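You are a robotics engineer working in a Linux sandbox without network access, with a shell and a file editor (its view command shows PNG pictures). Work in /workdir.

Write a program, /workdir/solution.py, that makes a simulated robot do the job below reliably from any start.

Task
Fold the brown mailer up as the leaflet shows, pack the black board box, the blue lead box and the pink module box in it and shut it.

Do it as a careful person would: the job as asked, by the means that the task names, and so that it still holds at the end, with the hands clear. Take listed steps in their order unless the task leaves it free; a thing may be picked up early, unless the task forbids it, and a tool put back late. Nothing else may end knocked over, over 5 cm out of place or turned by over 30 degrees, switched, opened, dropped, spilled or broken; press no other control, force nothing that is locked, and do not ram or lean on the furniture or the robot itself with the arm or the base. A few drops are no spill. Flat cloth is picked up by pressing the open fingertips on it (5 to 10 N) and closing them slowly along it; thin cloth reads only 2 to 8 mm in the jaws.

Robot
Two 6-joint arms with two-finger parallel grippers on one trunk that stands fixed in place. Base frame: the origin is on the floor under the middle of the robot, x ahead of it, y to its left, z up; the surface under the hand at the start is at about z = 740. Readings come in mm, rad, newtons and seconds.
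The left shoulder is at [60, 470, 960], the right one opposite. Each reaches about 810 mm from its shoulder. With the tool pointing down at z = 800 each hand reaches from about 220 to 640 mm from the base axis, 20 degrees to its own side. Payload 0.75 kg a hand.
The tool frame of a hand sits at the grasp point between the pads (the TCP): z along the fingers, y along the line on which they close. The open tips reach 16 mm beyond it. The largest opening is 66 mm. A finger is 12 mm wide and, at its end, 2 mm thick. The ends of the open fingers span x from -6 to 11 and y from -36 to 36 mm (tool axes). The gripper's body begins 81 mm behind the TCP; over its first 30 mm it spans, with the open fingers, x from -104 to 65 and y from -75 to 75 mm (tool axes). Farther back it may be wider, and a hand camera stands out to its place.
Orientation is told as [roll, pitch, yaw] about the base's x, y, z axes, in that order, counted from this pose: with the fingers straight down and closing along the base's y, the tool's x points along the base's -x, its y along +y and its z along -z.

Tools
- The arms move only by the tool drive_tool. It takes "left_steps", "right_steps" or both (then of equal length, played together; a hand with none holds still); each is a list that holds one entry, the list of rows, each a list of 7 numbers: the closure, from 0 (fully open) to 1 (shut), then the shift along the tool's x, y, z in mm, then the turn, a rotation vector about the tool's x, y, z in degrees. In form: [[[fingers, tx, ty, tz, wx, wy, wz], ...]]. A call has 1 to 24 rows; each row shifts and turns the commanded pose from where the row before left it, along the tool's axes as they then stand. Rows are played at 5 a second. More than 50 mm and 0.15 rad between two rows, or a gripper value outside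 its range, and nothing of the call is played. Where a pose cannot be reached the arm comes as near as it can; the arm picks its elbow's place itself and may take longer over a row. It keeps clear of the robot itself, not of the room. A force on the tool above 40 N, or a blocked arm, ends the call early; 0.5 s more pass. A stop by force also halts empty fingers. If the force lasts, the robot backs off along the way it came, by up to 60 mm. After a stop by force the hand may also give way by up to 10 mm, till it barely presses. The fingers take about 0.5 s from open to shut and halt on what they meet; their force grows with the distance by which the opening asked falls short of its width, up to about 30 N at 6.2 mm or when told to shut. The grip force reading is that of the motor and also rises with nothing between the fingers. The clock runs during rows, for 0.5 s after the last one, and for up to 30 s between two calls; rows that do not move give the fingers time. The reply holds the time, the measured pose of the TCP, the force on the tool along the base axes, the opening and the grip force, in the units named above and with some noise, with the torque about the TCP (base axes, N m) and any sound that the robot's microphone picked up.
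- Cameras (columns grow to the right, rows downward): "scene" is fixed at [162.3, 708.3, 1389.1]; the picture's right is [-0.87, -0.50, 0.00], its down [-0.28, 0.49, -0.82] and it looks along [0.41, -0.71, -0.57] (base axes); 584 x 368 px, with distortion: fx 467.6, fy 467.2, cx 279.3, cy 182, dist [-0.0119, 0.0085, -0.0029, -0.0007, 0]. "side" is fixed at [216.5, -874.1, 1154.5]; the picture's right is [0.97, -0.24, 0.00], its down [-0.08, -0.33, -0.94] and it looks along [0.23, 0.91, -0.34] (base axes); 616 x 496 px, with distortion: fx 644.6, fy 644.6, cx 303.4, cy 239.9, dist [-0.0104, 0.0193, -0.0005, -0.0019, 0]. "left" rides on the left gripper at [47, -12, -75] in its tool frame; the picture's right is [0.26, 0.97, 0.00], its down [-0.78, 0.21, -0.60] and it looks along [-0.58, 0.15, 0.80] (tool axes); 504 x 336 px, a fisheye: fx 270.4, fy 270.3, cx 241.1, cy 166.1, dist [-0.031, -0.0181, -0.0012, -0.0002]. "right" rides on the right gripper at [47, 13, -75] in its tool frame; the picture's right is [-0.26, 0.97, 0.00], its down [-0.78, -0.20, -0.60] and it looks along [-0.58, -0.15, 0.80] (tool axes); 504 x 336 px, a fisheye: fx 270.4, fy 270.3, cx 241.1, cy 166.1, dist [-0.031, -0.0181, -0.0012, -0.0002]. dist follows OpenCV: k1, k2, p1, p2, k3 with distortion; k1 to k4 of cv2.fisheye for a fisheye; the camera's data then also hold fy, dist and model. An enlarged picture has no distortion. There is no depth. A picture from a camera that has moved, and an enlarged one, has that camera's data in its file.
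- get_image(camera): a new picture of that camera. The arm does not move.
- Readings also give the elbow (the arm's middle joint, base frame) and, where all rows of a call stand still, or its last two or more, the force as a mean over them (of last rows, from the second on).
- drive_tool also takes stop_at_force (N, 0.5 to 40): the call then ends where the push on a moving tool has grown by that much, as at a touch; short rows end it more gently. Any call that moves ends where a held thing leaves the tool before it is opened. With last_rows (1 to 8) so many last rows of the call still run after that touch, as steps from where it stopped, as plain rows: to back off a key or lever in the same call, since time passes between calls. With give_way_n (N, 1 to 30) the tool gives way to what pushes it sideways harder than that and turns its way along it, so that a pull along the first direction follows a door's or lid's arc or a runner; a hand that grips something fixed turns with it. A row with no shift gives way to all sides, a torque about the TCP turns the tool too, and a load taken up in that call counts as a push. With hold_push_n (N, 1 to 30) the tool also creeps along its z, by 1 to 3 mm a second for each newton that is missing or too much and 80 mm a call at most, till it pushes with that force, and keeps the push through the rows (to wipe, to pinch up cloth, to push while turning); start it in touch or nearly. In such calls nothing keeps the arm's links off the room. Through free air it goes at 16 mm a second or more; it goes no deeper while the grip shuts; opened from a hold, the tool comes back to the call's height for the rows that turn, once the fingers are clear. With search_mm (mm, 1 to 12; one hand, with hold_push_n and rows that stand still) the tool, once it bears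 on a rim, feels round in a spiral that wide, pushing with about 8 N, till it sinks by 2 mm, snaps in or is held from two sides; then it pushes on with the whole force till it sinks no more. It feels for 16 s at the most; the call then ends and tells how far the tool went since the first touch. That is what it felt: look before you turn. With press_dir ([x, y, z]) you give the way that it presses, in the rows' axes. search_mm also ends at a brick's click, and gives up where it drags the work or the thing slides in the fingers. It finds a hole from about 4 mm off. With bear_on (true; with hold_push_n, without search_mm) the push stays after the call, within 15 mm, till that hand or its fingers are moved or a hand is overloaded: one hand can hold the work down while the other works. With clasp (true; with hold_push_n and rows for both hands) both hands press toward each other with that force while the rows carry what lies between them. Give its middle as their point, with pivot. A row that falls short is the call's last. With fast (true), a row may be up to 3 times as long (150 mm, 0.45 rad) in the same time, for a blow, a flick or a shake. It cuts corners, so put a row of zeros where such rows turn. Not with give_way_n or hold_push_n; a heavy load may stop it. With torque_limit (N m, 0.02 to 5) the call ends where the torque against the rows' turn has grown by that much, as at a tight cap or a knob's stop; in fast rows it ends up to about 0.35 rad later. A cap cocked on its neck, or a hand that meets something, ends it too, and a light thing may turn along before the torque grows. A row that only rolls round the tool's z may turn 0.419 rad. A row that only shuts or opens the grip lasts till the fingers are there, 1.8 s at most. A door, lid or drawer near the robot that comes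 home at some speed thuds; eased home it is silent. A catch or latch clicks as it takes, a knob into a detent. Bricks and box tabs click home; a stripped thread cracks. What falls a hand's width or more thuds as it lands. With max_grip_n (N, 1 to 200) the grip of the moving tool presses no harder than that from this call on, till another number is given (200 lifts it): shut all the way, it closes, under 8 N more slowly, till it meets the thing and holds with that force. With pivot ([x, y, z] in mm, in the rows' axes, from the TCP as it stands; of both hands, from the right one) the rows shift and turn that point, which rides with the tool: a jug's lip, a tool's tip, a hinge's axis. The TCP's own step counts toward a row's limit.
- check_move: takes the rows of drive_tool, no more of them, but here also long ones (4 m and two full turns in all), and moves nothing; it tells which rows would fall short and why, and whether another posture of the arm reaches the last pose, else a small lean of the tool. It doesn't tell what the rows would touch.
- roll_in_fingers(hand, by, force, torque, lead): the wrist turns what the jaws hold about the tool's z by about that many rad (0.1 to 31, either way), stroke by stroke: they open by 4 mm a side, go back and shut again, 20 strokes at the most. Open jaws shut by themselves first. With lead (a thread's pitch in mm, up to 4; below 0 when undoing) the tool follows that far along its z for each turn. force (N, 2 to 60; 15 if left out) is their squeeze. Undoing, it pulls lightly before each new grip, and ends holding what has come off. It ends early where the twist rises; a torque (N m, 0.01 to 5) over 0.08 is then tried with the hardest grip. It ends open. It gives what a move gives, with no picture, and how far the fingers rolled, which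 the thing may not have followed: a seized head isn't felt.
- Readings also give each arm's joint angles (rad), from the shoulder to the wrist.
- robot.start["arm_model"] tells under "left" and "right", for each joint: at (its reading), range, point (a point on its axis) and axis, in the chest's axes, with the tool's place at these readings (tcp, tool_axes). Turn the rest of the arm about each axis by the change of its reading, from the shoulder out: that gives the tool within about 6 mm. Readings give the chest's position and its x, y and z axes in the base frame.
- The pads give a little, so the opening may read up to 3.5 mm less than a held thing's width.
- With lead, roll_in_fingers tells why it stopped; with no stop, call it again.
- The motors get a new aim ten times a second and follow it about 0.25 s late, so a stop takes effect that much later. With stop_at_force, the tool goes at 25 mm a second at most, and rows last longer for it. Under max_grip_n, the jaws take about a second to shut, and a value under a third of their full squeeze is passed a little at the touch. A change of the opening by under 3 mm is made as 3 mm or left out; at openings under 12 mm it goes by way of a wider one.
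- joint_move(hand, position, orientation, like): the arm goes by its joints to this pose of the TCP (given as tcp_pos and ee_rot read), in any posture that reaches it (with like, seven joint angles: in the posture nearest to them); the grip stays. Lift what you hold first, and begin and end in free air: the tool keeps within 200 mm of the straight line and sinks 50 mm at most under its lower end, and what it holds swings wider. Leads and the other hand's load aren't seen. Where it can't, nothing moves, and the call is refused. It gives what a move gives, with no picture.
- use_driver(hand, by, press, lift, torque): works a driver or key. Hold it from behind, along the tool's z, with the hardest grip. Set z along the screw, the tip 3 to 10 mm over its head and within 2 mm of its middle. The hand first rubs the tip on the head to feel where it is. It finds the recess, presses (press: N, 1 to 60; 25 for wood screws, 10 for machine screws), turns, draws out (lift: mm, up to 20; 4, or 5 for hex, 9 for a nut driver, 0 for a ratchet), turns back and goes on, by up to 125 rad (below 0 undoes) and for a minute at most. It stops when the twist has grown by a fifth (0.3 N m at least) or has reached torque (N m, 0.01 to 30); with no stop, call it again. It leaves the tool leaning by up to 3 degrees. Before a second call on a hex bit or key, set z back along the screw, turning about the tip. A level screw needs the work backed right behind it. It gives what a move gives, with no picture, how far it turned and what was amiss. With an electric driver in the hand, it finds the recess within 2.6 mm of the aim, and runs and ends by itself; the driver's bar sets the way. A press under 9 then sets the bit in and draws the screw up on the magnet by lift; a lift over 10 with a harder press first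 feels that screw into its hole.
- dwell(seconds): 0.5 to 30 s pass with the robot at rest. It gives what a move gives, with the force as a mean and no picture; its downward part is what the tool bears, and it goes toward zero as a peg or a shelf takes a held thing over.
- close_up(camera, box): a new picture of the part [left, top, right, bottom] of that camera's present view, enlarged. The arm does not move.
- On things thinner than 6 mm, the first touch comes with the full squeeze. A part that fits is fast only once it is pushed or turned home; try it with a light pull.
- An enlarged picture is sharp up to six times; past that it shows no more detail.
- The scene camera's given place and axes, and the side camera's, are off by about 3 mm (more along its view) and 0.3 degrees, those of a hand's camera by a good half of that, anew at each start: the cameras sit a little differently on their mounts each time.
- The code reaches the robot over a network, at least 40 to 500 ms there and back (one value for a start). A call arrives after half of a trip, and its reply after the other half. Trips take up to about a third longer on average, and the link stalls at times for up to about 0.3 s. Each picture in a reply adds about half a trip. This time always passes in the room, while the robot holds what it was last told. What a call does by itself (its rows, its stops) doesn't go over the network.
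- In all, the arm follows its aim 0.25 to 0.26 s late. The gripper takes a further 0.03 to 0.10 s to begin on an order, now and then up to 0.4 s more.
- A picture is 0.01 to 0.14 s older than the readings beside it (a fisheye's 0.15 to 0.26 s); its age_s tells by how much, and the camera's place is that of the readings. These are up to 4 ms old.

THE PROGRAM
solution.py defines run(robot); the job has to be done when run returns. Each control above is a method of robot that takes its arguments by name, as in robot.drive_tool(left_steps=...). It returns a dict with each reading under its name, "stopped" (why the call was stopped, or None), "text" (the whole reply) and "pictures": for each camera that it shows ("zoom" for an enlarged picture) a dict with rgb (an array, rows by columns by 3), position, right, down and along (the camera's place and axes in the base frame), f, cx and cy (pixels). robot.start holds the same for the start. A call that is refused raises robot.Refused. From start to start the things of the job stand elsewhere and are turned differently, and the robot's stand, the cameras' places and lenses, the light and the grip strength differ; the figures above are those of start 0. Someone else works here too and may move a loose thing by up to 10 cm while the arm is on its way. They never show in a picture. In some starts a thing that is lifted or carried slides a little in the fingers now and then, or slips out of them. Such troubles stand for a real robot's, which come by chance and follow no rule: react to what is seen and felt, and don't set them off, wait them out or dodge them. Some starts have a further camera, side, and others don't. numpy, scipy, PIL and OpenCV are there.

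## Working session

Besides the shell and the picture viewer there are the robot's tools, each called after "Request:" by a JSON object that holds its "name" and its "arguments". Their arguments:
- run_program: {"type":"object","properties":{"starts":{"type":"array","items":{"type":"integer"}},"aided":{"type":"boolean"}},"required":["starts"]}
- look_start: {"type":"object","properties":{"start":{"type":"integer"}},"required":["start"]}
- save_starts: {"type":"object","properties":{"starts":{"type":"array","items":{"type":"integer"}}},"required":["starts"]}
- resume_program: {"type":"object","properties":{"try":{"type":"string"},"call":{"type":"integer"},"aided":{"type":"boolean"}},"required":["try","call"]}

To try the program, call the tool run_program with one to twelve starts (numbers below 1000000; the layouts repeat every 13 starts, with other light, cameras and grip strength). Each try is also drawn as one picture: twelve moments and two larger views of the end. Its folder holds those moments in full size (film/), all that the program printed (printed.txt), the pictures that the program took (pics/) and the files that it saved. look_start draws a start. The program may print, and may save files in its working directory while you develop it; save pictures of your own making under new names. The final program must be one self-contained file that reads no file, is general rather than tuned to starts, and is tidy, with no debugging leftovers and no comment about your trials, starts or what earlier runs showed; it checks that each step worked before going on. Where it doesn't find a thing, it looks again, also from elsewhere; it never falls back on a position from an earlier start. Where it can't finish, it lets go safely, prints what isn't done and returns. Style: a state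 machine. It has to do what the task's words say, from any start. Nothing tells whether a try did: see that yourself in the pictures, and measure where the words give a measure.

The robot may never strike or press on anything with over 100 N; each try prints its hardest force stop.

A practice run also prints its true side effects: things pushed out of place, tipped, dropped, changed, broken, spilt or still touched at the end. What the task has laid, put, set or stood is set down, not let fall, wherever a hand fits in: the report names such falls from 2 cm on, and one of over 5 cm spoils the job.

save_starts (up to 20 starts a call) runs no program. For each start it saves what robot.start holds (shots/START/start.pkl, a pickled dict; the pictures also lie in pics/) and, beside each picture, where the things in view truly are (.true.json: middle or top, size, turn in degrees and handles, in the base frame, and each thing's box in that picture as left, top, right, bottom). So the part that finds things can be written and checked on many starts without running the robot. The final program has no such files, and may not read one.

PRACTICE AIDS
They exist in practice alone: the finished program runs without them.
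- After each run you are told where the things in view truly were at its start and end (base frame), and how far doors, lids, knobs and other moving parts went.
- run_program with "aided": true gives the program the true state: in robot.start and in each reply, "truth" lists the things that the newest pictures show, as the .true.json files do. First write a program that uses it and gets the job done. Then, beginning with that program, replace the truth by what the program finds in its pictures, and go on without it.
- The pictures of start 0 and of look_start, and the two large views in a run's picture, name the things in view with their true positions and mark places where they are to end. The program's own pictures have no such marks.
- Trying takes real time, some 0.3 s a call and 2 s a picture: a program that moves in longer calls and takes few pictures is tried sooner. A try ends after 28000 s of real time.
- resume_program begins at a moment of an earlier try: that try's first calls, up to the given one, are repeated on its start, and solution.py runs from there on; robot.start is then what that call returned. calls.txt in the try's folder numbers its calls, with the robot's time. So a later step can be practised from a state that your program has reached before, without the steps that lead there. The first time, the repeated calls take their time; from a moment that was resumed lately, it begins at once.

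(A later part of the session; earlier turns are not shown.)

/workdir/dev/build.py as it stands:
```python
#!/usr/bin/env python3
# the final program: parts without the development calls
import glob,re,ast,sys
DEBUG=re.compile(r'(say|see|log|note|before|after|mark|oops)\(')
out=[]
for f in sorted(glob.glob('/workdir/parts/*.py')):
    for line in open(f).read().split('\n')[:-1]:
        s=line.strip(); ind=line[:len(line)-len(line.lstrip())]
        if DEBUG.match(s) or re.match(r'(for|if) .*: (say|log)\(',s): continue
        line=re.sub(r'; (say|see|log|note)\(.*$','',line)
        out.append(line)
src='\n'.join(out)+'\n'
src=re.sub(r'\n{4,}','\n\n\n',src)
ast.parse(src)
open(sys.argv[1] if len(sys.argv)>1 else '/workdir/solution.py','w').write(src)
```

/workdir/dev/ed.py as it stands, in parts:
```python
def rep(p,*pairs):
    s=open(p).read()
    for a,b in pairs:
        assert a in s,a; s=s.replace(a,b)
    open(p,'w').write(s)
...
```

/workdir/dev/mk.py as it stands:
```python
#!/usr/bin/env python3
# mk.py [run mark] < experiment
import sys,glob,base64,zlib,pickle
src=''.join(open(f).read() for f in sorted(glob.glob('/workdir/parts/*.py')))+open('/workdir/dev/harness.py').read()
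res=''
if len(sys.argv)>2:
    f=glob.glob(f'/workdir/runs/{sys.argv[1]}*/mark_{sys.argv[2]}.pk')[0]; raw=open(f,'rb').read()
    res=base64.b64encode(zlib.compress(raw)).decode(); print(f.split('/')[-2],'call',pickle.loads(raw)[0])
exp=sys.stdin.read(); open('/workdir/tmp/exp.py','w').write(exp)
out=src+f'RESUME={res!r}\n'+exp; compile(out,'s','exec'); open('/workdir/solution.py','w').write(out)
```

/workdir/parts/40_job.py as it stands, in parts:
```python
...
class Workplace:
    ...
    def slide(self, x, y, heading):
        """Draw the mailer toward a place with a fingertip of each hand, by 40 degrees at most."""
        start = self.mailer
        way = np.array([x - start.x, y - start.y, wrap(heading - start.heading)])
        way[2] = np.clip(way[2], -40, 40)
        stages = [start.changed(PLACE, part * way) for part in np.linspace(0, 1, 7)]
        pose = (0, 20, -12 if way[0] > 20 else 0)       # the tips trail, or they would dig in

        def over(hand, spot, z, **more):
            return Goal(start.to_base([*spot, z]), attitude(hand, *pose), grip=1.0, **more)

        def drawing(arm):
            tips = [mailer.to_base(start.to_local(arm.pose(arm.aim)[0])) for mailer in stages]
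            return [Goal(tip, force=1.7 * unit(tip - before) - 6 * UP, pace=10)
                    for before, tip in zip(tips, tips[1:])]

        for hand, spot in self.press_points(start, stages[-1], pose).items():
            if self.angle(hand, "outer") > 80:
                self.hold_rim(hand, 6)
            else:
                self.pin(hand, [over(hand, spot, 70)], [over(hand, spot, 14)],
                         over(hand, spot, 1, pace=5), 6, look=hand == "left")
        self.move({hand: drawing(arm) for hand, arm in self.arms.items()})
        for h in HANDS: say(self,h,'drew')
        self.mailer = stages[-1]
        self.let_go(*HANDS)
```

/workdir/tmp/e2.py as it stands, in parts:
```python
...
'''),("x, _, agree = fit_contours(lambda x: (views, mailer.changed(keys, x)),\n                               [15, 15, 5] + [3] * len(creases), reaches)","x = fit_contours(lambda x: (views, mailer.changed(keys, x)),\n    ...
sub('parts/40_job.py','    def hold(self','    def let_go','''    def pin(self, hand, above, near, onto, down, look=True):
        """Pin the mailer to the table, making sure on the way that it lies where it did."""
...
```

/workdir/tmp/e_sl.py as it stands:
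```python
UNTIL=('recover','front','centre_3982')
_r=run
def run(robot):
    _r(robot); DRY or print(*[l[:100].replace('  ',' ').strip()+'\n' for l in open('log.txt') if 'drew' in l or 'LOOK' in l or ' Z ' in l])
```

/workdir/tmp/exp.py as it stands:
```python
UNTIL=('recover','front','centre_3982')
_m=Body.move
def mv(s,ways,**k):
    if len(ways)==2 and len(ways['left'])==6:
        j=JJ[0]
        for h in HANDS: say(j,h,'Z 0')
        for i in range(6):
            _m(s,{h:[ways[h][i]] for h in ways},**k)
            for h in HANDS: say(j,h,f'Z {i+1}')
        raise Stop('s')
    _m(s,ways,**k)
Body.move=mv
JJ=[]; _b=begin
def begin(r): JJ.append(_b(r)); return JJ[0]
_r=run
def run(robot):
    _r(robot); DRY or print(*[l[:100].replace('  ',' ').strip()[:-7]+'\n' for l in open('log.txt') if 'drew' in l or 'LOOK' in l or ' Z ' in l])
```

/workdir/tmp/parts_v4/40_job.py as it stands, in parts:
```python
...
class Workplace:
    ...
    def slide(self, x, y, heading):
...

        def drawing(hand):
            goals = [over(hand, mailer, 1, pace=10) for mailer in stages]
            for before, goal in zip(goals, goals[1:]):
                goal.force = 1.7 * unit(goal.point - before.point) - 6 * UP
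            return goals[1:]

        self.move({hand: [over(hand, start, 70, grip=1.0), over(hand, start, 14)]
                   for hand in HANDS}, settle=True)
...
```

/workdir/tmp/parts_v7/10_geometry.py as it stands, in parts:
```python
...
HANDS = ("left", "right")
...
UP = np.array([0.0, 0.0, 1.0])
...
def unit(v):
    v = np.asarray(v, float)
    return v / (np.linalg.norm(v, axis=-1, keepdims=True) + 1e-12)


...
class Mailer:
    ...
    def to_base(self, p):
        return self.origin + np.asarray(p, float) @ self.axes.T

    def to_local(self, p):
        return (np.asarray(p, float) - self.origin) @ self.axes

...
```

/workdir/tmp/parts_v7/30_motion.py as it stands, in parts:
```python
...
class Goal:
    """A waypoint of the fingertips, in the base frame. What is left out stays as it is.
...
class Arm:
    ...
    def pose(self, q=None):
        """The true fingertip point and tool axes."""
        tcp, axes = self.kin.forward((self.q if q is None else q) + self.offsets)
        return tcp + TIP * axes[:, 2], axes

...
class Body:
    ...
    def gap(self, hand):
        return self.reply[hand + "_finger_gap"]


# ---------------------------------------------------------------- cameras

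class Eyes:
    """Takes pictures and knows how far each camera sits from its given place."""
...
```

```bash
cd /workdir; python3 - <<'E'
import sys; sys.path.insert(0,'dev')
from ed import rep
rep('parts/40_job.py',("""        def drawing(arm):
            tips = [mailer.to_base(start.to_local(arm.pose(arm.aim)[0])) for mailer in stages]
            return [Goal(tip, force=1.7 * unit(tip - before) - 6 * UP, pace=10)
                    for before, tip in zip(tips, tips[1:])]
""","""        def drawing(hand):
            arm = self.arms[hand]
            tips = [mailer.to_base(start.to_local(arm.pose(arm.aim)[0])) for mailer in stages]
            ease = np.clip(self.body.load(hand) - 12, 0, 12) * (tips[-1][0] > tips[0][0] + 15)
            return [Goal(tip + 0.8 * ease * UP, force=1.7 * unit(tip - before) - 6 * UP, pace=10)
                    for before, tip in zip(tips, tips[1:])]
"""),("{hand: drawing(arm) for hand, arm in self.arms.items()}","{hand: drawing(hand) for hand in HANDS}"),
("        pose = (0, 20, -12 if way[0] > 20 else 0)       # the tips trail, or they would dig in\n","        pose = (0, 20, -12 if way[0] > 20 else 0)\n"),
('''by 40 degrees at most."""''','''by 40 degrees at most.
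        Tips that push away from the robot dig in, so they trail and press less."""'''))
rep('parts/30_motion.py',("""        return self.reply[hand + "_finger_gap"]
""","""        return self.reply[hand + "_finger_gap"]

    def load(self, hand):
        \"\"\"How hard a hand presses down.\"\"\"
        return self.reply[hand + "_ft_force"][2]
"""))
E
python3 dev/mk.py 080_start106 centre_3981 < tmp/e_sl.py
```

```text
080_start106 call 258
```

Request:
{"name": "resume_program", "arguments": {"try": "080_start106", "call": 258, "aided": true}}

```text
start 106: the program ran to its end; ended at 499 s after 30 calls; force stops 0; side effects: none; picture: runs/088_start106/film.png
truly, at the start (base frame, mm): brown mailer middle [335.0, -128.0, 741.0], turned -59.0 degrees; black board box middle [342.0, -472.0, 749.0], turned 70.0 degrees; brown mailer inside top [339.0, -126.0, 743.0], turned -59.0 degrees; blue lead box middle [451.0, 279.0, 750.0], turned -8.0 degrees; pink module box middle [538.0, -342.0, 757.0], turned -135.0 degrees; brown mailer left back ear middle [344.0, 22.0, 741.0], turned to 0.0 degrees (shut 90.0, open 0.0); brown mailer left outer wall middle [268.0, -14.0, 741.0], turned to -0.0 degrees (shut 90.0, open 0.0); brown mailer left lid wing middle [425.0, 56.0, 741.0], turned to 0.0 degrees (shut 90.0, open 0.0); brown mailer left wall top middle [252.0, 14.0, 741.0], turned to 0.0 degrees (shut 90.0, open 0.0); brown mailer back wall middle [409.0, -85.0, 741.0], turned to -0.0 degrees (shut 90.0, open 0.0); brown mailer left inner wall middle [235.0, 41.0, 741.0], turned to 0.0 degrees (shut 90.0, open 0.0); brown mailer lid middle [481.0, -42.0, 741.0], turned to -0.0 degrees (shut 90.0, open 0.0); brown mailer right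 inner wall middle [435.0, -298.0, 741.0], turned to 0.0 degrees (shut 90.0, open 0.0); brown mailer right front ear middle [326.0, -279.0, 741.0], turned to -0.0 degrees (shut 90.0, open 0.0); brown mailer left front ear middle [200.0, -64.0, 741.0], turned to -0.0 degrees (shut 90.0, open 0.0); brown mailer right wall top middle [419.0, -270.0, 741.0], turned to 0.0 degrees (shut 90.0, open 0.0)
truly, at the end (base frame, mm): brown mailer middle [382.0, -22.0, 742.0], turned -92.0 degrees; black board box middle [342.0, -472.0, 749.0], turned 70.0 degrees; brown mailer inside top [386.0, -22.0, 743.0], turned -92.0 degrees; blue lead box middle [483.0, 329.0, 750.0], turned 11.0 degrees; pink module box middle [546.0, -419.0, 757.0], turned 6.0 degrees; brown mailer right lid wing middle [434.0, -137.0, 855.0], turned to -8.4 degrees (shut 90.0, open 0.0); brown mailer left lid wing middle [440.0, 89.0, 855.0], turned to 0.2 degrees (shut 90.0, open 0.0); brown mailer tuck flap middle [435.0, -24.0, 935.0], turned to -1.9 degrees (shut 90.0, open 0.0); brown mailer right front ear middle [294.0, -143.0, 750.0], turned to 0.0 degrees (shut 90.0, open 0.0); brown mailer lid middle [436.0, -24.0, 854.0], turned to -0.4 degrees (shut 90.0, open 0.0); brown mailer left front ear middle [305.0, 106.0, 750.0], turned to 0.3 degrees (shut 90.0, open 0.0); brown mailer right outer wall middle [376.0, -154.0, 742.0], turned to 0.0 degrees (shut 90.0, open 0.0); brown mailer right wall top middle [375.0, -187.0, 742.0], turned to -0.1 degrees (shut 90.0, open 0.0); brown mailer left outer wall middle [388.0, 110.0, 742.0], turned to 0.0 degrees (shut 90.0, open 0.0); brown mailer right inner wall middle [374.0, -218.0, 742.0], turned to 0.1 degrees (shut 90.0, open 0.0); brown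 mailer front wall middle [298.0, -18.0, 750.0], turned to 18.2 degrees (shut 90.0, open 0.0)
truly, parts that move: brown mailer left back ear turns from 90 (shut) to 0 (open) degrees: 0 at the start, -43.3 to 0 on the way, -43.2 at the end; brown mailer left outer wall turns from 90 (shut) to 0 (open) degrees: -0 at the start, -0 to -0 on the way, 0 at the end; brown mailer left lid wing turns from 90 (shut) to 0 (open) degrees: 0 at the start, 0 to 0.2 on the way, 0.2 at the end; brown mailer left wall top turns from 90 (shut) to 0 (open) degrees: 0 at the start, -0.2 to 0 on the way, -0.1 at the end; brown mailer back wall turns from 90 (shut) to 0 (open) degrees: -0 at the start, -0 to 92 on the way, 91.9 at the end; brown mailer left inner wall turns from 90 (shut) to 0 (open) degrees: 0 at the start, 0 to 0.3 on the way, 0.1 at the end; brown mailer lid turns from 90 (shut) to 0 (open) degrees: -0 at the start, -0.6 to -0 on the way, -0.4 at the end; brown mailer right inner wall turns from 90 (shut) to 0 (open) degrees: 0 at the start, 0 to 0.3 on the way, 0.1 at the end
 .. front_wall1
drew l [ 69.3 194.7  5.6] lag [ 0.6 -0.4 -0.2] F [-6.3 0.6 11.5] gap 0.0
 drew r [ 66.2 -204.6  4.8] lag [ 1.9 -9.7 -5.6] F [-4.1 -1.9 7.3] gap 0.0
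 LOOK 288 389 -23 -2.1 err 7.3 -1.1 -0.1 |
```

```bash
cd /workdir; echo "" | python3 dev/mk.py; for l in 0 12; do python3 dev/dry.py -b -l $l | grep "FAIL\|dry ok\|lim\|DONE" | grep -v jump; done; cp -r parts tmp/parts_v8; python3 dev/build.py; cp solution.py tmp/final_v8.py; python3 -c "
G={}; exec(open('solution.py').read(),G); print(G['run'])"; grep -cE "\b(say|see|note|titem|mark|oops)\(" solution.py
```

```text
ALL DONE
dry ok
ALL DONE
dry ok
<function run at 0x7ff5208fe340>
0
```

Request:
{"name": "run_program", "arguments": {"starts": [107,108,109,110,111,112]}}

```text
start 107: the program ran to its end; ended at 1889 s after 929 calls; force stops 0; side effects: none; picture: runs/089_start107/film.png
truly, at the start (base frame, mm): brown mailer middle [319.0, -11.0, 741.0], turned -89.0 degrees; black board box middle [348.0, -380.0, 749.0], turned 141.0 degrees; brown mailer inside top [323.0, -11.0, 743.0], turned -89.0 degrees; blue lead box middle [452.0, 225.0, 750.0], turned -5.0 degrees; pink module box middle [465.0, -290.0, 757.0], turned -82.0 degrees; brown mailer back wall middle [405.0, -10.0, 741.0], turned to -0.0 degrees (shut 90.0, open 0.0); brown mailer left outer wall middle [318.0, 122.0, 741.0], turned to -0.0 degrees (shut 90.0, open 0.0); brown mailer left back ear middle [402.0, 115.0, 741.0], turned to 0.0 degrees (shut 90.0, open 0.0); brown mailer left wall top middle [318.0, 154.0, 741.0], turned to 0.0 degrees (shut 90.0, open 0.0); brown mailer front wall middle [234.0, -12.0, 741.0], turned to 0.0 degrees (shut 90.0, open 0.0); brown mailer left front ear middle [234.0, 113.0, 741.0], turned to -0.0 degrees (shut 90.0, open 0.0); brown mailer right inner wall middle [321.0, -208.0, 741.0], turned to 0.0 degrees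 (shut 90.0, open 0.0); brown mailer left inner wall middle [317.0, 186.0, 741.0], turned to 0.0 degrees (shut 90.0, open 0.0); brown mailer lid middle [489.0, -9.0, 741.0], turned to -0.0 degrees (shut 90.0, open 0.0); brown mailer left lid wing middle [488.0, 104.0, 741.0], turned to 0.0 degrees (shut 90.0, open 0.0); brown mailer right wall top middle [321.0, -176.0, 741.0], turned to 0.0 degrees (shut 90.0, open 0.0)
truly, at the end (base frame, mm): brown mailer middle [411.0, -9.0, 741.0], turned -88.0 degrees; black board box middle [415.0, -58.0, 752.0], turned -177.0 degrees; blue lead box middle [418.0, 49.0, 753.0], turned 1.0 degrees; pink module box middle [413.0, -6.0, 760.0], turned -179.0 degrees; brown mailer left wall top middle [407.0, 91.0, 799.0], turned to 93.0 degrees (shut 90.0, open 0.0); brown mailer right wall top middle [415.0, -109.0, 799.0], turned to 92.3 degrees (shut 90.0, open 0.0); brown mailer right lid wing middle [415.0, -101.0, 776.0], turned to 88.9 degrees (shut 90.0, open 0.0); brown mailer left lid wing middle [408.0, 82.0, 776.0], turned to 92.1 degrees (shut 90.0, open 0.0); brown mailer left outer wall middle [407.0, 95.0, 771.0], turned to 89.5 degrees (shut 90.0, open 0.0); brown mailer right outer wall middle [415.0, -112.0, 771.0], turned to 89.5 degrees (shut 90.0, open 0.0); brown mailer right inner wall middle [415.0, -105.0, 771.0], turned to 87.0 degrees (shut 90.0, open 0.0); brown mailer left inner wall middle [407.0, 87.0, 771.0], turned to 86.2 degrees (shut 90.0, open 0.0); brown mailer lid middle [412.0, -9.0, 797.0], turned to 91.5 degrees (shut 90.0, open 0.0); brown mailer front wall middle [354.0, -11.0, 770.0], turned to 89.4 degrees (shut 90.0, open 0.0); brown mailer tuck flap middle [357.0, -11.0, 769.0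], turned to 88.0 degrees (shut 90.0, open 0.0); brown mailer right back ear middle [446.0, -108.0, 769.0], turned to 89.5 degrees (shut 90.0, open 0.0)
truly, parts that move: brown mailer back wall turns from 90 (shut) to 0 (open) degrees: -0 at the start, -0.1 to 159.5 on the way, 90.9 at the end; brown mailer left outer wall turns from 90 (shut) to 0 (open) degrees: -0 at the start, -2 to 90.4 on the way, 89.5 at the end; brown mailer left back ear turns from 90 (shut) to 0 (open) degrees: 0 at the start, -69.6 to 146.8 on the way, 89.5 at the end; brown mailer left wall top turns from 90 (shut) to 0 (open) degrees: 0 at the start, -0.7 to 98.3 on the way, 93 at the end; brown mailer front wall turns from 90 (shut) to 0 (open) degrees: 0 at the start, 0 to 155 on the way, 89.4 at the end; brown mailer left front ear turns from 90 (shut) to 0 (open) degrees: -0 at the start, -54.2 to 157.5 on the way, 89.5 at the end; brown mailer right inner wall turns from 90 (shut) to 0 (open) degrees: 0 at the start, -0.1 to 109.5 on the way, 87 at the end; brown mailer left inner wall turns from 90 (shut) to 0 (open) degrees: 0 at the start, -0.3 to 106.2 on the way, 86.2 at the end
trouble: the arm was stopped: stopped in row 6 (right hand): the held thing left the tool; the commanded pose is now the measured one
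The mailer is folded, packed and shut.

start 108: the program ran to its end; ended at 1878 s after 937 calls; force stops 0; side effects: none; picture: runs/089_start108/film.png
truly, at the start (base frame, mm): brown mailer middle [398.0, -119.0, 741.0], turned -111.0 degrees; black board box middle [574.0, -363.0, 749.0], turned -156.0 degrees; brown mailer inside top [401.0, -120.0, 743.0], turned -111.0 degrees; blue lead box middle [557.0, 314.0, 750.0], turned -136.0 degrees; pink module box middle [446.0, -351.0, 757.0], turned 108.0 degrees; brown mailer right back ear middle [432.0, -265.0, 741.0], turned to 0.0 degrees (shut 90.0, open 0.0); brown mailer right lid wing middle [517.0, -285.0, 741.0], turned to 0.0 degrees (shut 90.0, open 0.0); brown mailer right outer wall middle [351.0, -243.0, 741.0], turned to -0.0 degrees (shut 90.0, open 0.0); brown mailer right wall top middle [339.0, -273.0, 741.0], turned to 0.0 degrees (shut 90.0, open 0.0); brown mailer right inner wall middle [328.0, -303.0, 741.0], turned to 0.0 degrees (shut 90.0, open 0.0); brown mailer back wall middle [478.0, -149.0, 741.0], turned to -0.0 degrees (shut 90.0, open 0.0); brown mailer lid middle [556.0, -179.0, 741.0], turned to -0.0 degrees (shut 90.0, open 0.0); brown mailer right front ear middle [275.0, -206.0, 741.0], turned to -0.0 degrees (shut 90.0, open 0.0); brown mailer left front ear middle [363.0, 28.0, 741.0], turned to -0.0 degrees (shut 90.0, open 0.0); brown mailer tuck flap middle [631.0, -207.0, 741.0], turned to -0.0 degrees (shut 90.0, open 0.0); brown mailer front wall middle [318.0, -89.0, 741.0], turned to 0.0 degrees (shut 90.0, open 0.0)
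truly, at the end (base frame, mm): brown mailer middle [412.0, -27.0, 741.0], turned -87.0 degrees; black board box middle [419.0, -79.0, 752.0], turned 7.0 degrees; brown mailer inside top [416.0, -27.0, 743.0], turned -87.0 degrees; blue lead box middle [415.0, 29.0, 753.0], turned 179.0 degrees; pink module box middle [416.0, -25.0, 760.0], turned -176.0 degrees; brown mailer left wall top middle [406.0, 73.0, 799.0], turned to 93.5 degrees (shut 90.0, open 0.0); brown mailer right wall top middle [417.0, -127.0, 799.0], turned to 92.4 degrees (shut 90.0, open 0.0); brown mailer left lid wing middle [407.0, 65.0, 776.0], turned to 90.9 degrees (shut 90.0, open 0.0); brown mailer right lid wing middle [418.0, -119.0, 776.0], turned to 88.9 degrees (shut 90.0, open 0.0); brown mailer left outer wall middle [405.0, 76.0, 771.0], turned to 89.6 degrees (shut 90.0, open 0.0); brown mailer left inner wall middle [406.0, 69.0, 771.0], turned to 85.8 degrees (shut 90.0, open 0.0); brown mailer right outer wall middle [418.0, -130.0, 771.0], turned to 89.5 degrees (shut 90.0, open 0.0); brown mailer right inner wall middle [417.0, -123.0, 771.0], turned to 86.9 degrees (shut 90.0, open 0.0); brown mailer lid middle [412.0, -27.0, 797.0], turned to 91.5 degrees (shut 90.0, open 0.0); brown mailer front wall middle [355.0, -30.0, 770.0], turned to 89.4 degrees (shut 90.0, open 0.0); brown mailer tuck flap middle [358.0, -30.0, 769.0], turned to 88.0 degrees (shut 90.0, open 0.0)
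truly, parts that move: brown mailer right back ear turns from 90 (shut) to 0 (open) degrees: 0 at the start, -73.3 to 149.9 on the way, 89.5 at the end; brown mailer right lid wing turns from 90 (shut) to 0 (open) degrees: 0 at the start, -36.5 to 147.2 on the way, 88.9 at the end; brown mailer right outer wall turns from 90 (shut) to 0 (open) degrees: -0 at the start, -0.1 to 90.7 on the way, 89.5 at the end; brown mailer right wall top turns from 90 (shut) to 0 (open) degrees: 0 at the start, -0.2 to 98 on the way, 92.4 at the end; brown mailer right inner wall turns from 90 (shut) to 0 (open) degrees: 0 at the start, -0.1 to 108.7 on the way, 86.9 at the end; brown mailer back wall turns from 90 (shut) to 0 (open) degrees: -0 at the start, -0.1 to 160.6 on the way, 91.3 at the end; brown mailer lid turns from 90 (shut) to 0 (open) degrees: -0 at the start, -9 to 91.5 on the way, 91.5 at the end; brown mailer right front ear turns from 90 (shut) to 0 (open) degrees: -0 at the start, -58.4 to 151.5 on the way, 89.5 at the end
trouble: the arm was stopped: stopped in row 6 (right hand): the held thing left the tool; the commanded pose is now the measured one
The mailer is folded, packed and shut.

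start 109: the program ran to its end; ended at 1682 s after 852 calls; force stops 0; side effects: none; picture: runs/089_start109/film.png
truly, at the start (base frame, mm): brown mailer middle [322.0, 14.0, 741.0], turned -84.0 degrees; black board box middle [491.0, -435.0, 749.0], turned 21.0 degrees; brown mailer inside top [326.0, 15.0, 743.0], turned -84.0 degrees; blue lead box middle [567.0, 263.0, 750.0], turned -77.0 degrees; pink module box middle [413.0, -306.0, 757.0], turned 126.0 degrees; brown mailer left outer wall middle [308.0, 146.0, 741.0], turned to -0.0 degrees (shut 90.0, open 0.0); brown mailer back wall middle [407.0, 23.0, 741.0], turned to -0.0 degrees (shut 90.0, open 0.0); brown mailer left back ear middle [393.0, 147.0, 741.0], turned to 0.0 degrees (shut 90.0, open 0.0); brown mailer left wall top middle [305.0, 178.0, 741.0], turned to 0.0 degrees (shut 90.0, open 0.0); brown mailer front wall middle [237.0, 6.0, 741.0], turned to 0.0 degrees (shut 90.0, open 0.0); brown mailer left front ear middle [225.0, 130.0, 741.0], turned to -0.0 degrees (shut 90.0, open 0.0); brown mailer left inner wall middle [302.0, 210.0, 741.0], turned to 0.0 degrees (shut 90.0, open 0.0); brown mailer left lid wing middle [480.0, 144.0, 741.0], turned to 0.0 degrees (shut 90.0, open 0.0); brown mailer lid middle [490.0, 32.0, 741.0], turned to -0.0 degrees (shut 90.0, open 0.0); brown mailer right inner wall middle [342.0, -181.0, 741.0], turned to 0.0 degrees (shut 90.0, open 0.0); brown mailer right back ear middle [418.0, -101.0, 741.0], turned to 0.0 degrees (shut 90.0, open 0.0)
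truly, at the end (base frame, mm): brown mailer middle [407.0, -24.0, 741.0], turned -89.0 degrees; black board box middle [407.0, -77.0, 752.0], turned 3.0 degrees; brown mailer inside top [411.0, -24.0, 743.0], turned -89.0 degrees; blue lead box middle [415.0, 32.0, 753.0], turned 176.0 degrees; pink module box middle [412.0, -18.0, 760.0], turned -179.0 degrees; brown mailer right wall top middle [409.0, -125.0, 799.0], turned to 92.4 degrees (shut 90.0, open 0.0); brown mailer left wall top middle [405.0, 76.0, 799.0], turned to 93.8 degrees (shut 90.0, open 0.0); brown mailer right front ear middle [377.0, -125.0, 769.0], turned to 89.5 degrees (shut 90.0, open 0.0); brown mailer left front ear middle [373.0, 75.0, 769.0], turned to 89.7 degrees (shut 90.0, open 0.0); brown mailer right lid wing middle [409.0, -116.0, 776.0], turned to 91.3 degrees (shut 90.0, open 0.0); brown mailer left lid wing middle [406.0, 66.0, 776.0], turned to 93.3 degrees (shut 90.0, open 0.0); brown mailer right outer wall middle [409.0, -128.0, 771.0], turned to 89.5 degrees (shut 90.0, open 0.0); brown mailer left outer wall middle [405.0, 79.0, 771.0], turned to 89.5 degrees (shut 90.0, open 0.0); brown mailer right inner wall middle [409.0, -121.0, 771.0], turned to 86.8 degrees (shut 90.0, open 0.0); brown mailer left inner wall middle [405.0, 72.0, 771.0], turned to 85.5 degrees (shut 90.0, open 0.0); brown mailer lid middle [407.0, -24.0, 797.0], turned to 91.5 degrees (shut 90.0, open 0.0)
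truly, parts that move: brown mailer left outer wall turns from 90 (shut) to 0 (open) degrees: -0 at the start, -1.2 to 90.5 on the way, 89.5 at the end; brown mailer back wall turns from 90 (shut) to 0 (open) degrees: -0 at the start, -0.1 to 160.1 on the way, 91.3 at the end; brown mailer left back ear turns from 90 (shut) to 0 (open) degrees: 0 at the start, -71.8 to 150.8 on the way, 89.5 at the end; brown mailer left wall top turns from 90 (shut) to 0 (open) degrees: 0 at the start, -0.8 to 98.8 on the way, 93.8 at the end; brown mailer front wall turns from 90 (shut) to 0 (open) degrees: 0 at the start, 0 to 159.6 on the way, 89.4 at the end; brown mailer left front ear turns from 90 (shut) to 0 (open) degrees: -0 at the start, -69 to 155.7 on the way, 89.7 at the end; brown mailer left inner wall turns from 90 (shut) to 0 (open) degrees: 0 at the start, -0.1 to 107.1 on the way, 85.5 at the end; brown mailer left lid wing turns from 90 (shut) to 0 (open) degrees: 0 at the start, 0 to 156.2 on the way, 93.3 at the end
The mailer is folded, packed and shut.

start 110: the program ran to its end; ended at 1929 s after 919 calls; force stops 0; side effects: none; picture: runs/089_start110/film.png
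truly, at the start (base frame, mm): brown mailer middle [334.0, -59.0, 741.0], turned -94.0 degrees; black board box middle [514.0, -387.0, 749.0], turned -41.0 degrees; brown mailer inside top [338.0, -59.0, 743.0], turned -94.0 degrees; blue lead box middle [586.0, 242.0, 750.0], turned 13.0 degrees; pink module box middle [663.0, -162.0, 757.0], turned -165.0 degrees; brown mailer left outer wall middle [343.0, 73.0, 741.0], turned to -0.0 degrees (shut 90.0, open 0.0); brown mailer left wall top middle [345.0, 105.0, 741.0], turned to 0.0 degrees (shut 90.0, open 0.0); brown mailer left back ear middle [426.0, 60.0, 741.0], turned to 0.0 degrees (shut 90.0, open 0.0); brown mailer left inner wall middle [347.0, 137.0, 741.0], turned to 0.0 degrees (shut 90.0, open 0.0); brown mailer left front ear middle [258.0, 71.0, 741.0], turned to -0.0 degrees (shut 90.0, open 0.0); brown mailer right wall top middle [323.0, -224.0, 741.0], turned to 0.0 degrees (shut 90.0, open 0.0); brown mailer right inner wall middle [321.0, -255.0, 741.0], turned to 0.0 degrees (shut 90.0, open 0.0); brown mailer right back ear middle [410.0, -189.0, 741.0], turned to 0.0 degrees (shut 90.0, open 0.0); brown mailer right outer wall middle [325.0, -191.0, 741.0], turned to -0.0 degrees (shut 90.0, open 0.0); brown mailer back wall middle [420.0, -65.0, 741.0], turned to -0.0 degrees (shut 90.0, open 0.0); brown mailer front wall middle [249.0, -53.0, 741.0], turned to 0.0 degrees (shut 90.0, open 0.0)
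truly, at the end (base frame, mm): brown mailer middle [415.0, -12.0, 741.0], turned -88.0 degrees; black board box middle [425.0, -62.0, 752.0], turned 4.0 degrees; brown mailer inside top [419.0, -12.0, 743.0], turned -88.0 degrees; blue lead box middle [421.0, 44.0, 753.0], turned 0.0 degrees; pink module box middle [419.0, -9.0, 760.0], turned -177.0 degrees; brown mailer right wall top middle [418.0, -112.0, 799.0], turned to 92.4 degrees (shut 90.0, open 0.0); brown mailer left wall top middle [411.0, 88.0, 799.0], turned to 94.2 degrees (shut 90.0, open 0.0); brown mailer right front ear middle [386.0, -113.0, 769.0], turned to 89.5 degrees (shut 90.0, open 0.0); brown mailer left front ear middle [379.0, 87.0, 769.0], turned to 89.6 degrees (shut 90.0, open 0.0); brown mailer right lid wing middle [419.0, -102.0, 776.0], turned to 94.4 degrees (shut 90.0, open 0.0); brown mailer right outer wall middle [418.0, -115.0, 771.0], turned to 89.5 degrees (shut 90.0, open 0.0); brown mailer right inner wall middle [418.0, -108.0, 771.0], turned to 86.9 degrees (shut 90.0, open 0.0); brown mailer left lid wing middle [412.0, 80.0, 776.0], turned to 90.8 degrees (shut 90.0, open 0.0); brown mailer left outer wall middle [411.0, 92.0, 771.0], turned to 89.5 degrees (shut 90.0, open 0.0); brown mailer left inner wall middle [411.0, 85.0, 771.0], turned to 85.1 degrees (shut 90.0, open 0.0); brown mailer lid middle [415.0, -12.0, 797.0], turned to 91.5 degrees (shut 90.0, open 0.0)
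truly, parts that move: brown mailer left outer wall turns from 90 (shut) to 0 (open) degrees: -0 at the start, -0.7 to 90.6 on the way, 89.5 at the end; brown mailer left wall top turns from 90 (shut) to 0 (open) degrees: 0 at the start, -0.7 to 98.4 on the way, 94.2 at the end; brown mailer left back ear turns from 90 (shut) to 0 (open) degrees: 0 at the start, -72.2 to 152.5 on the way, 89.5 at the end; brown mailer left inner wall turns from 90 (shut) to 0 (open) degrees: 0 at the start, -0.3 to 109.4 on the way, 85.1 at the end; brown mailer left front ear turns from 90 (shut) to 0 (open) degrees: -0 at the start, -70.3 to 156.5 on the way, 89.6 at the end; brown mailer right wall top turns from 90 (shut) to 0 (open) degrees: 0 at the start, -0.2 to 99.1 on the way, 92.4 at the end; brown mailer right inner wall turns from 90 (shut) to 0 (open) degrees: 0 at the start, -0.1 to 107.6 on the way, 86.9 at the end; brown mailer right back ear turns from 90 (shut) to 0 (open) degrees: 0 at the start, -72.2 to 155.2 on the way, 89.5 at the end
The mailer is folded, packed and shut.

start 111: the program ran to its end; ended at 2241 s after 1128 calls; force stops 0; side effects: none; picture: runs/089_start111/film.png
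truly, at the start (base frame, mm): brown mailer middle [344.0, -89.0, 741.0], turned -66.0 degrees; black board box middle [668.0, -170.0, 749.0], turned -155.0 degrees; brown mailer inside top [347.0, -87.0, 743.0], turned -66.0 degrees; blue lead box middle [407.0, 271.0, 750.0], turned -6.0 degrees; pink module box middle [327.0, -406.0, 757.0], turned 159.0 degrees; brown mailer left back ear middle [370.0, 59.0, 741.0], turned to 0.0 degrees (shut 90.0, open 0.0); brown mailer right inner wall middle [424.0, -268.0, 741.0], turned to 0.0 degrees (shut 90.0, open 0.0); brown mailer left outer wall middle [290.0, 32.0, 741.0], turned to -0.0 degrees (shut 90.0, open 0.0); brown mailer left wall top middle [276.0, 62.0, 741.0], turned to 0.0 degrees (shut 90.0, open 0.0); brown mailer right wall top middle [411.0, -239.0, 741.0], turned to 0.0 degrees (shut 90.0, open 0.0); brown mailer left inner wall middle [264.0, 91.0, 741.0], turned to 0.0 degrees (shut 90.0, open 0.0); brown mailer right front ear middle [318.0, -237.0, 741.0], turned to -0.0 degrees (shut 90.0, open 0.0); brown mailer right outer wall middle [398.0, -210.0, 741.0], turned to -0.0 degrees (shut 90.0, open 0.0); brown mailer left lid wing middle [453.0, 84.0, 741.0], turned to 0.0 degrees (shut 90.0, open 0.0); brown mailer back wall middle [422.0, -54.0, 741.0], turned to -0.0 degrees (shut 90.0, open 0.0); brown mailer left front ear middle [216.0, -9.0, 741.0], turned to -0.0 degrees (shut 90.0, open 0.0)
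truly, at the end (base frame, mm): brown mailer middle [407.0, -9.0, 741.0], turned -87.0 degrees; blue lead box middle [412.0, 46.0, 753.0], turned 1.0 degrees; pink module box middle [410.0, -8.0, 760.0], turned 3.0 degrees; brown mailer left wall top middle [402.0, 91.0, 799.0], turned to 93.1 degrees (shut 90.0, open 0.0); brown mailer right wall top middle [412.0, -110.0, 799.0], turned to 92.3 degrees (shut 90.0, open 0.0); brown mailer left lid wing middle [403.0, 82.0, 776.0], turned to 92.2 degrees (shut 90.0, open 0.0); brown mailer right lid wing middle [412.0, -102.0, 776.0], turned to 88.9 degrees (shut 90.0, open 0.0); brown mailer left outer wall middle [402.0, 94.0, 771.0], turned to 89.5 degrees (shut 90.0, open 0.0); brown mailer left inner wall middle [403.0, 87.0, 771.0], turned to 86.2 degrees (shut 90.0, open 0.0); brown mailer right outer wall middle [412.0, -113.0, 771.0], turned to 89.5 degrees (shut 90.0, open 0.0); brown mailer right inner wall middle [412.0, -106.0, 771.0], turned to 87.0 degrees (shut 90.0, open 0.0); brown mailer lid middle [408.0, -9.0, 797.0], turned to 91.5 degrees (shut 90.0, open 0.0); brown mailer front wall middle [350.0, -12.0, 770.0], turned to 89.4 degrees (shut 90.0, open 0.0); brown mailer tuck flap middle [353.0, -12.0, 769.0], turned to 88.0 degrees (shut 90.0, open 0.0); brown mailer left back ear middle [433.0, 92.0, 769.0], turned to 89.5 degrees (shut 90.0, open 0.0); brown mailer back wall middle [463.0, -7.0, 771.0], turned to 90.9 degrees (shut 90.0, open 0.0)
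truly, parts that move: brown mailer left back ear turns from 90 (shut) to 0 (open) degrees: 0 at the start, -70 to 148.8 on the way, 89.5 at the end; brown mailer right inner wall turns from 90 (shut) to 0 (open) degrees: 0 at the start, -0.1 to 105.5 on the way, 87 at the end; brown mailer left outer wall turns from 90 (shut) to 0 (open) degrees: -0 at the start, -0.1 to 90.4 on the way, 89.5 at the end; brown mailer left wall top turns from 90 (shut) to 0 (open) degrees: 0 at the start, -0.7 to 97.3 on the way, 93.1 at the end; brown mailer right wall top turns from 90 (shut) to 0 (open) degrees: 0 at the start, -0.2 to 98.1 on the way, 92.3 at the end; brown mailer left inner wall turns from 90 (shut) to 0 (open) degrees: 0 at the start, 0 to 108.8 on the way, 86.2 at the end; brown mailer right front ear turns from 90 (shut) to 0 (open) degrees: -0 at the start, -70.2 to 151.5 on the way, 89.5 at the end; brown mailer right outer wall turns from 90 (shut) to 0 (open) degrees: -0 at the start, -3.1 to 90.6 on the way, 89.5 at the end
trouble: something is in the way of the hand
trouble: something is in the way of the hand
trouble: something is in the way of the hand
trouble: the arm was stopped: stopped in row 6 (right hand): the held thing left the tool; the commanded pose is now the measured one
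The mailer is folded, packed and shut.

start 112: the program ran to its end; ended at 1719 s after 926 calls; force stops 0; side effects: none; picture: runs/089_start112/film.png
truly, at the start (base frame, mm): brown mailer middle [357.0, -28.0, 741.0], turned -60.0 degrees; black board box middle [362.0, -307.0, 749.0], turned -28.0 degrees; brown mailer inside top [360.0, -26.0, 743.0], turned -60.0 degrees; blue lead box middle [461.0, 249.0, 750.0], turned -11.0 degrees; pink module box middle [526.0, -339.0, 757.0], turned 49.0 degrees; brown mailer left outer wall middle [290.0, 86.0, 741.0], turned to -0.0 degrees (shut 90.0, open 0.0); brown mailer left back ear middle [366.0, 122.0, 741.0], turned to 0.0 degrees (shut 90.0, open 0.0); brown mailer back wall middle [431.0, 15.0, 741.0], turned to -0.0 degrees (shut 90.0, open 0.0); brown mailer left wall top middle [273.0, 114.0, 741.0], turned to 0.0 degrees (shut 90.0, open 0.0); brown mailer left front ear middle [221.0, 37.0, 741.0], turned to -0.0 degrees (shut 90.0, open 0.0); brown mailer front wall middle [283.0, -71.0, 741.0], turned to 0.0 degrees (shut 90.0, open 0.0); brown mailer left inner wall middle [257.0, 141.0, 741.0], turned to 0.0 degrees (shut 90.0, open 0.0); brown mailer left lid wing middle [447.0, 156.0, 741.0], turned to 0.0 degrees (shut 90.0, open 0.0); brown mailer lid middle [503.0, 57.0, 741.0], turned to -0.0 degrees (shut 90.0, open 0.0); brown mailer right inner wall middle [456.0, -198.0, 741.0], turned to 0.0 degrees (shut 90.0, open 0.0); brown mailer right front ear middle [347.0, -178.0, 741.0], turned to -0.0 degrees (shut 90.0, open 0.0)
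truly, at the end (base frame, mm): brown mailer middle [405.0, -20.0, 741.0], turned -91.0 degrees; black board box middle [413.0, -56.0, 752.0], turned -1.0 degrees; brown mailer inside top [409.0, -20.0, 743.0], turned -91.0 degrees; blue lead box middle [406.0, 304.0, 750.0], turned 11.0 degrees; pink module box middle [522.0, -420.0, 757.0], turned -174.0 degrees; brown mailer right wall top middle [404.0, -120.0, 799.0], turned to 92.6 degrees (shut 90.0, open 0.0); brown mailer right lid wing middle [462.0, -134.0, 855.0], turned to -3.8 degrees (shut 90.0, open 0.0); brown mailer left lid wing middle [465.0, 92.0, 855.0], turned to -0.1 degrees (shut 90.0, open 0.0); brown mailer left wall top middle [407.0, 80.0, 800.0], turned to 89.1 degrees (shut 90.0, open 0.0); brown mailer right front ear middle [372.0, -120.0, 769.0], turned to 89.5 degrees (shut 90.0, open 0.0); brown mailer right outer wall middle [404.0, -124.0, 771.0], turned to 89.5 degrees (shut 90.0, open 0.0); brown mailer left front ear middle [375.0, 81.0, 769.0], turned to 89.5 degrees (shut 90.0, open 0.0); brown mailer right inner wall middle [404.0, -116.0, 771.0], turned to 86.7 degrees (shut 90.0, open 0.0); brown mailer left outer wall middle [407.0, 84.0, 771.0], turned to 89.5 degrees (shut 90.0, open 0.0); brown mailer left inner wall middle [407.0, 76.0, 771.0], turned to 90.1 degrees (shut 90.0, open 0.0); brown mailer right back ear middle [435.0, -121.0, 769.0], turned to 89.5 degrees (shut 90.0, open 0.0)
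truly, parts that move: brown mailer left outer wall turns from 90 (shut) to 0 (open) degrees: -0 at the start, -0.1 to 90.4 on the way, 89.5 at the end; brown mailer left back ear turns from 90 (shut) to 0 (open) degrees: 0 at the start, -72.2 to 151.6 on the way, 89.5 at the end; brown mailer back wall turns from 90 (shut) to 0 (open) degrees: -0 at the start, -0.1 to 160.3 on the way, 89.4 at the end; brown mailer left wall top turns from 90 (shut) to 0 (open) degrees: 0 at the start, -0.7 to 98 on the way, 89.1 at the end; brown mailer left front ear turns from 90 (shut) to 0 (open) degrees: -0 at the start, -69.9 to 155.5 on the way, 89.5 at the end; brown mailer front wall turns from 90 (shut) to 0 (open) degrees: 0 at the start, 0 to 159.9 on the way, 90 at the end; brown mailer left inner wall turns from 90 (shut) to 0 (open) degrees: 0 at the start, 0 to 106.3 on the way, 90.1 at the end; brown mailer left lid wing turns from 90 (shut) to 0 (open) degrees: 0 at the start, -0.2 to 0.2 on the way, -0.1 at the end
trouble: something is in the way of the hand
trouble: something is in the way of the hand
trouble: something is in the way of the hand
trouble: something is in the way of the hand
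trouble: something is in the way of the hand
trouble: something is in the way of the hand
trouble: something is in the way of the hand
Not done: the step pack blue failed. The mailer is not shut and these boxes are not packed: blue, pink.
```

```bash
cd /workdir; python3 - <<'E'
import glob,cv2,numpy as np,os
def pics(d,k): return sorted(glob.glob(f'runs/{d}/pics/*_{k}.png'),key=lambda p:int(os.path.basename(p).split('_')[0]))
l=pics('089_start112','left'); z=pics('089_start112','zoom'); r=pics('089_start111','right')
print([os.path.basename(p).split('_')[0] for p in l[-34:]])
def im(p):
    a=cv2.resize(cv2.imread(p),(378,252)); cv2.putText(a,p.split('start')[1][:3]+' '+os.path.basename(p)[:-4],(5,20),0,0.6,(0,255,255),2); return a
rows=[[im(p) for p in l[-6:-2]],[im(p) for p in z[-6:-2]],[im(p) for p in (r[-7],r[-4],r[-3],r[-1])]]
cv2.imwrite('tmp/m.png',np.vstack([np.hstack(x) for x in rows]))
E
```

```text
['725', '730', '746', '749', '757', '761', '777', '781', '790', '795', '810', '813', '822', '826', '843', '846', '851', '859', '864', '873', '880', '883', '892', '897', '914', '917', '925', '930', '945', '948', '956', '960', '976', '979']
```

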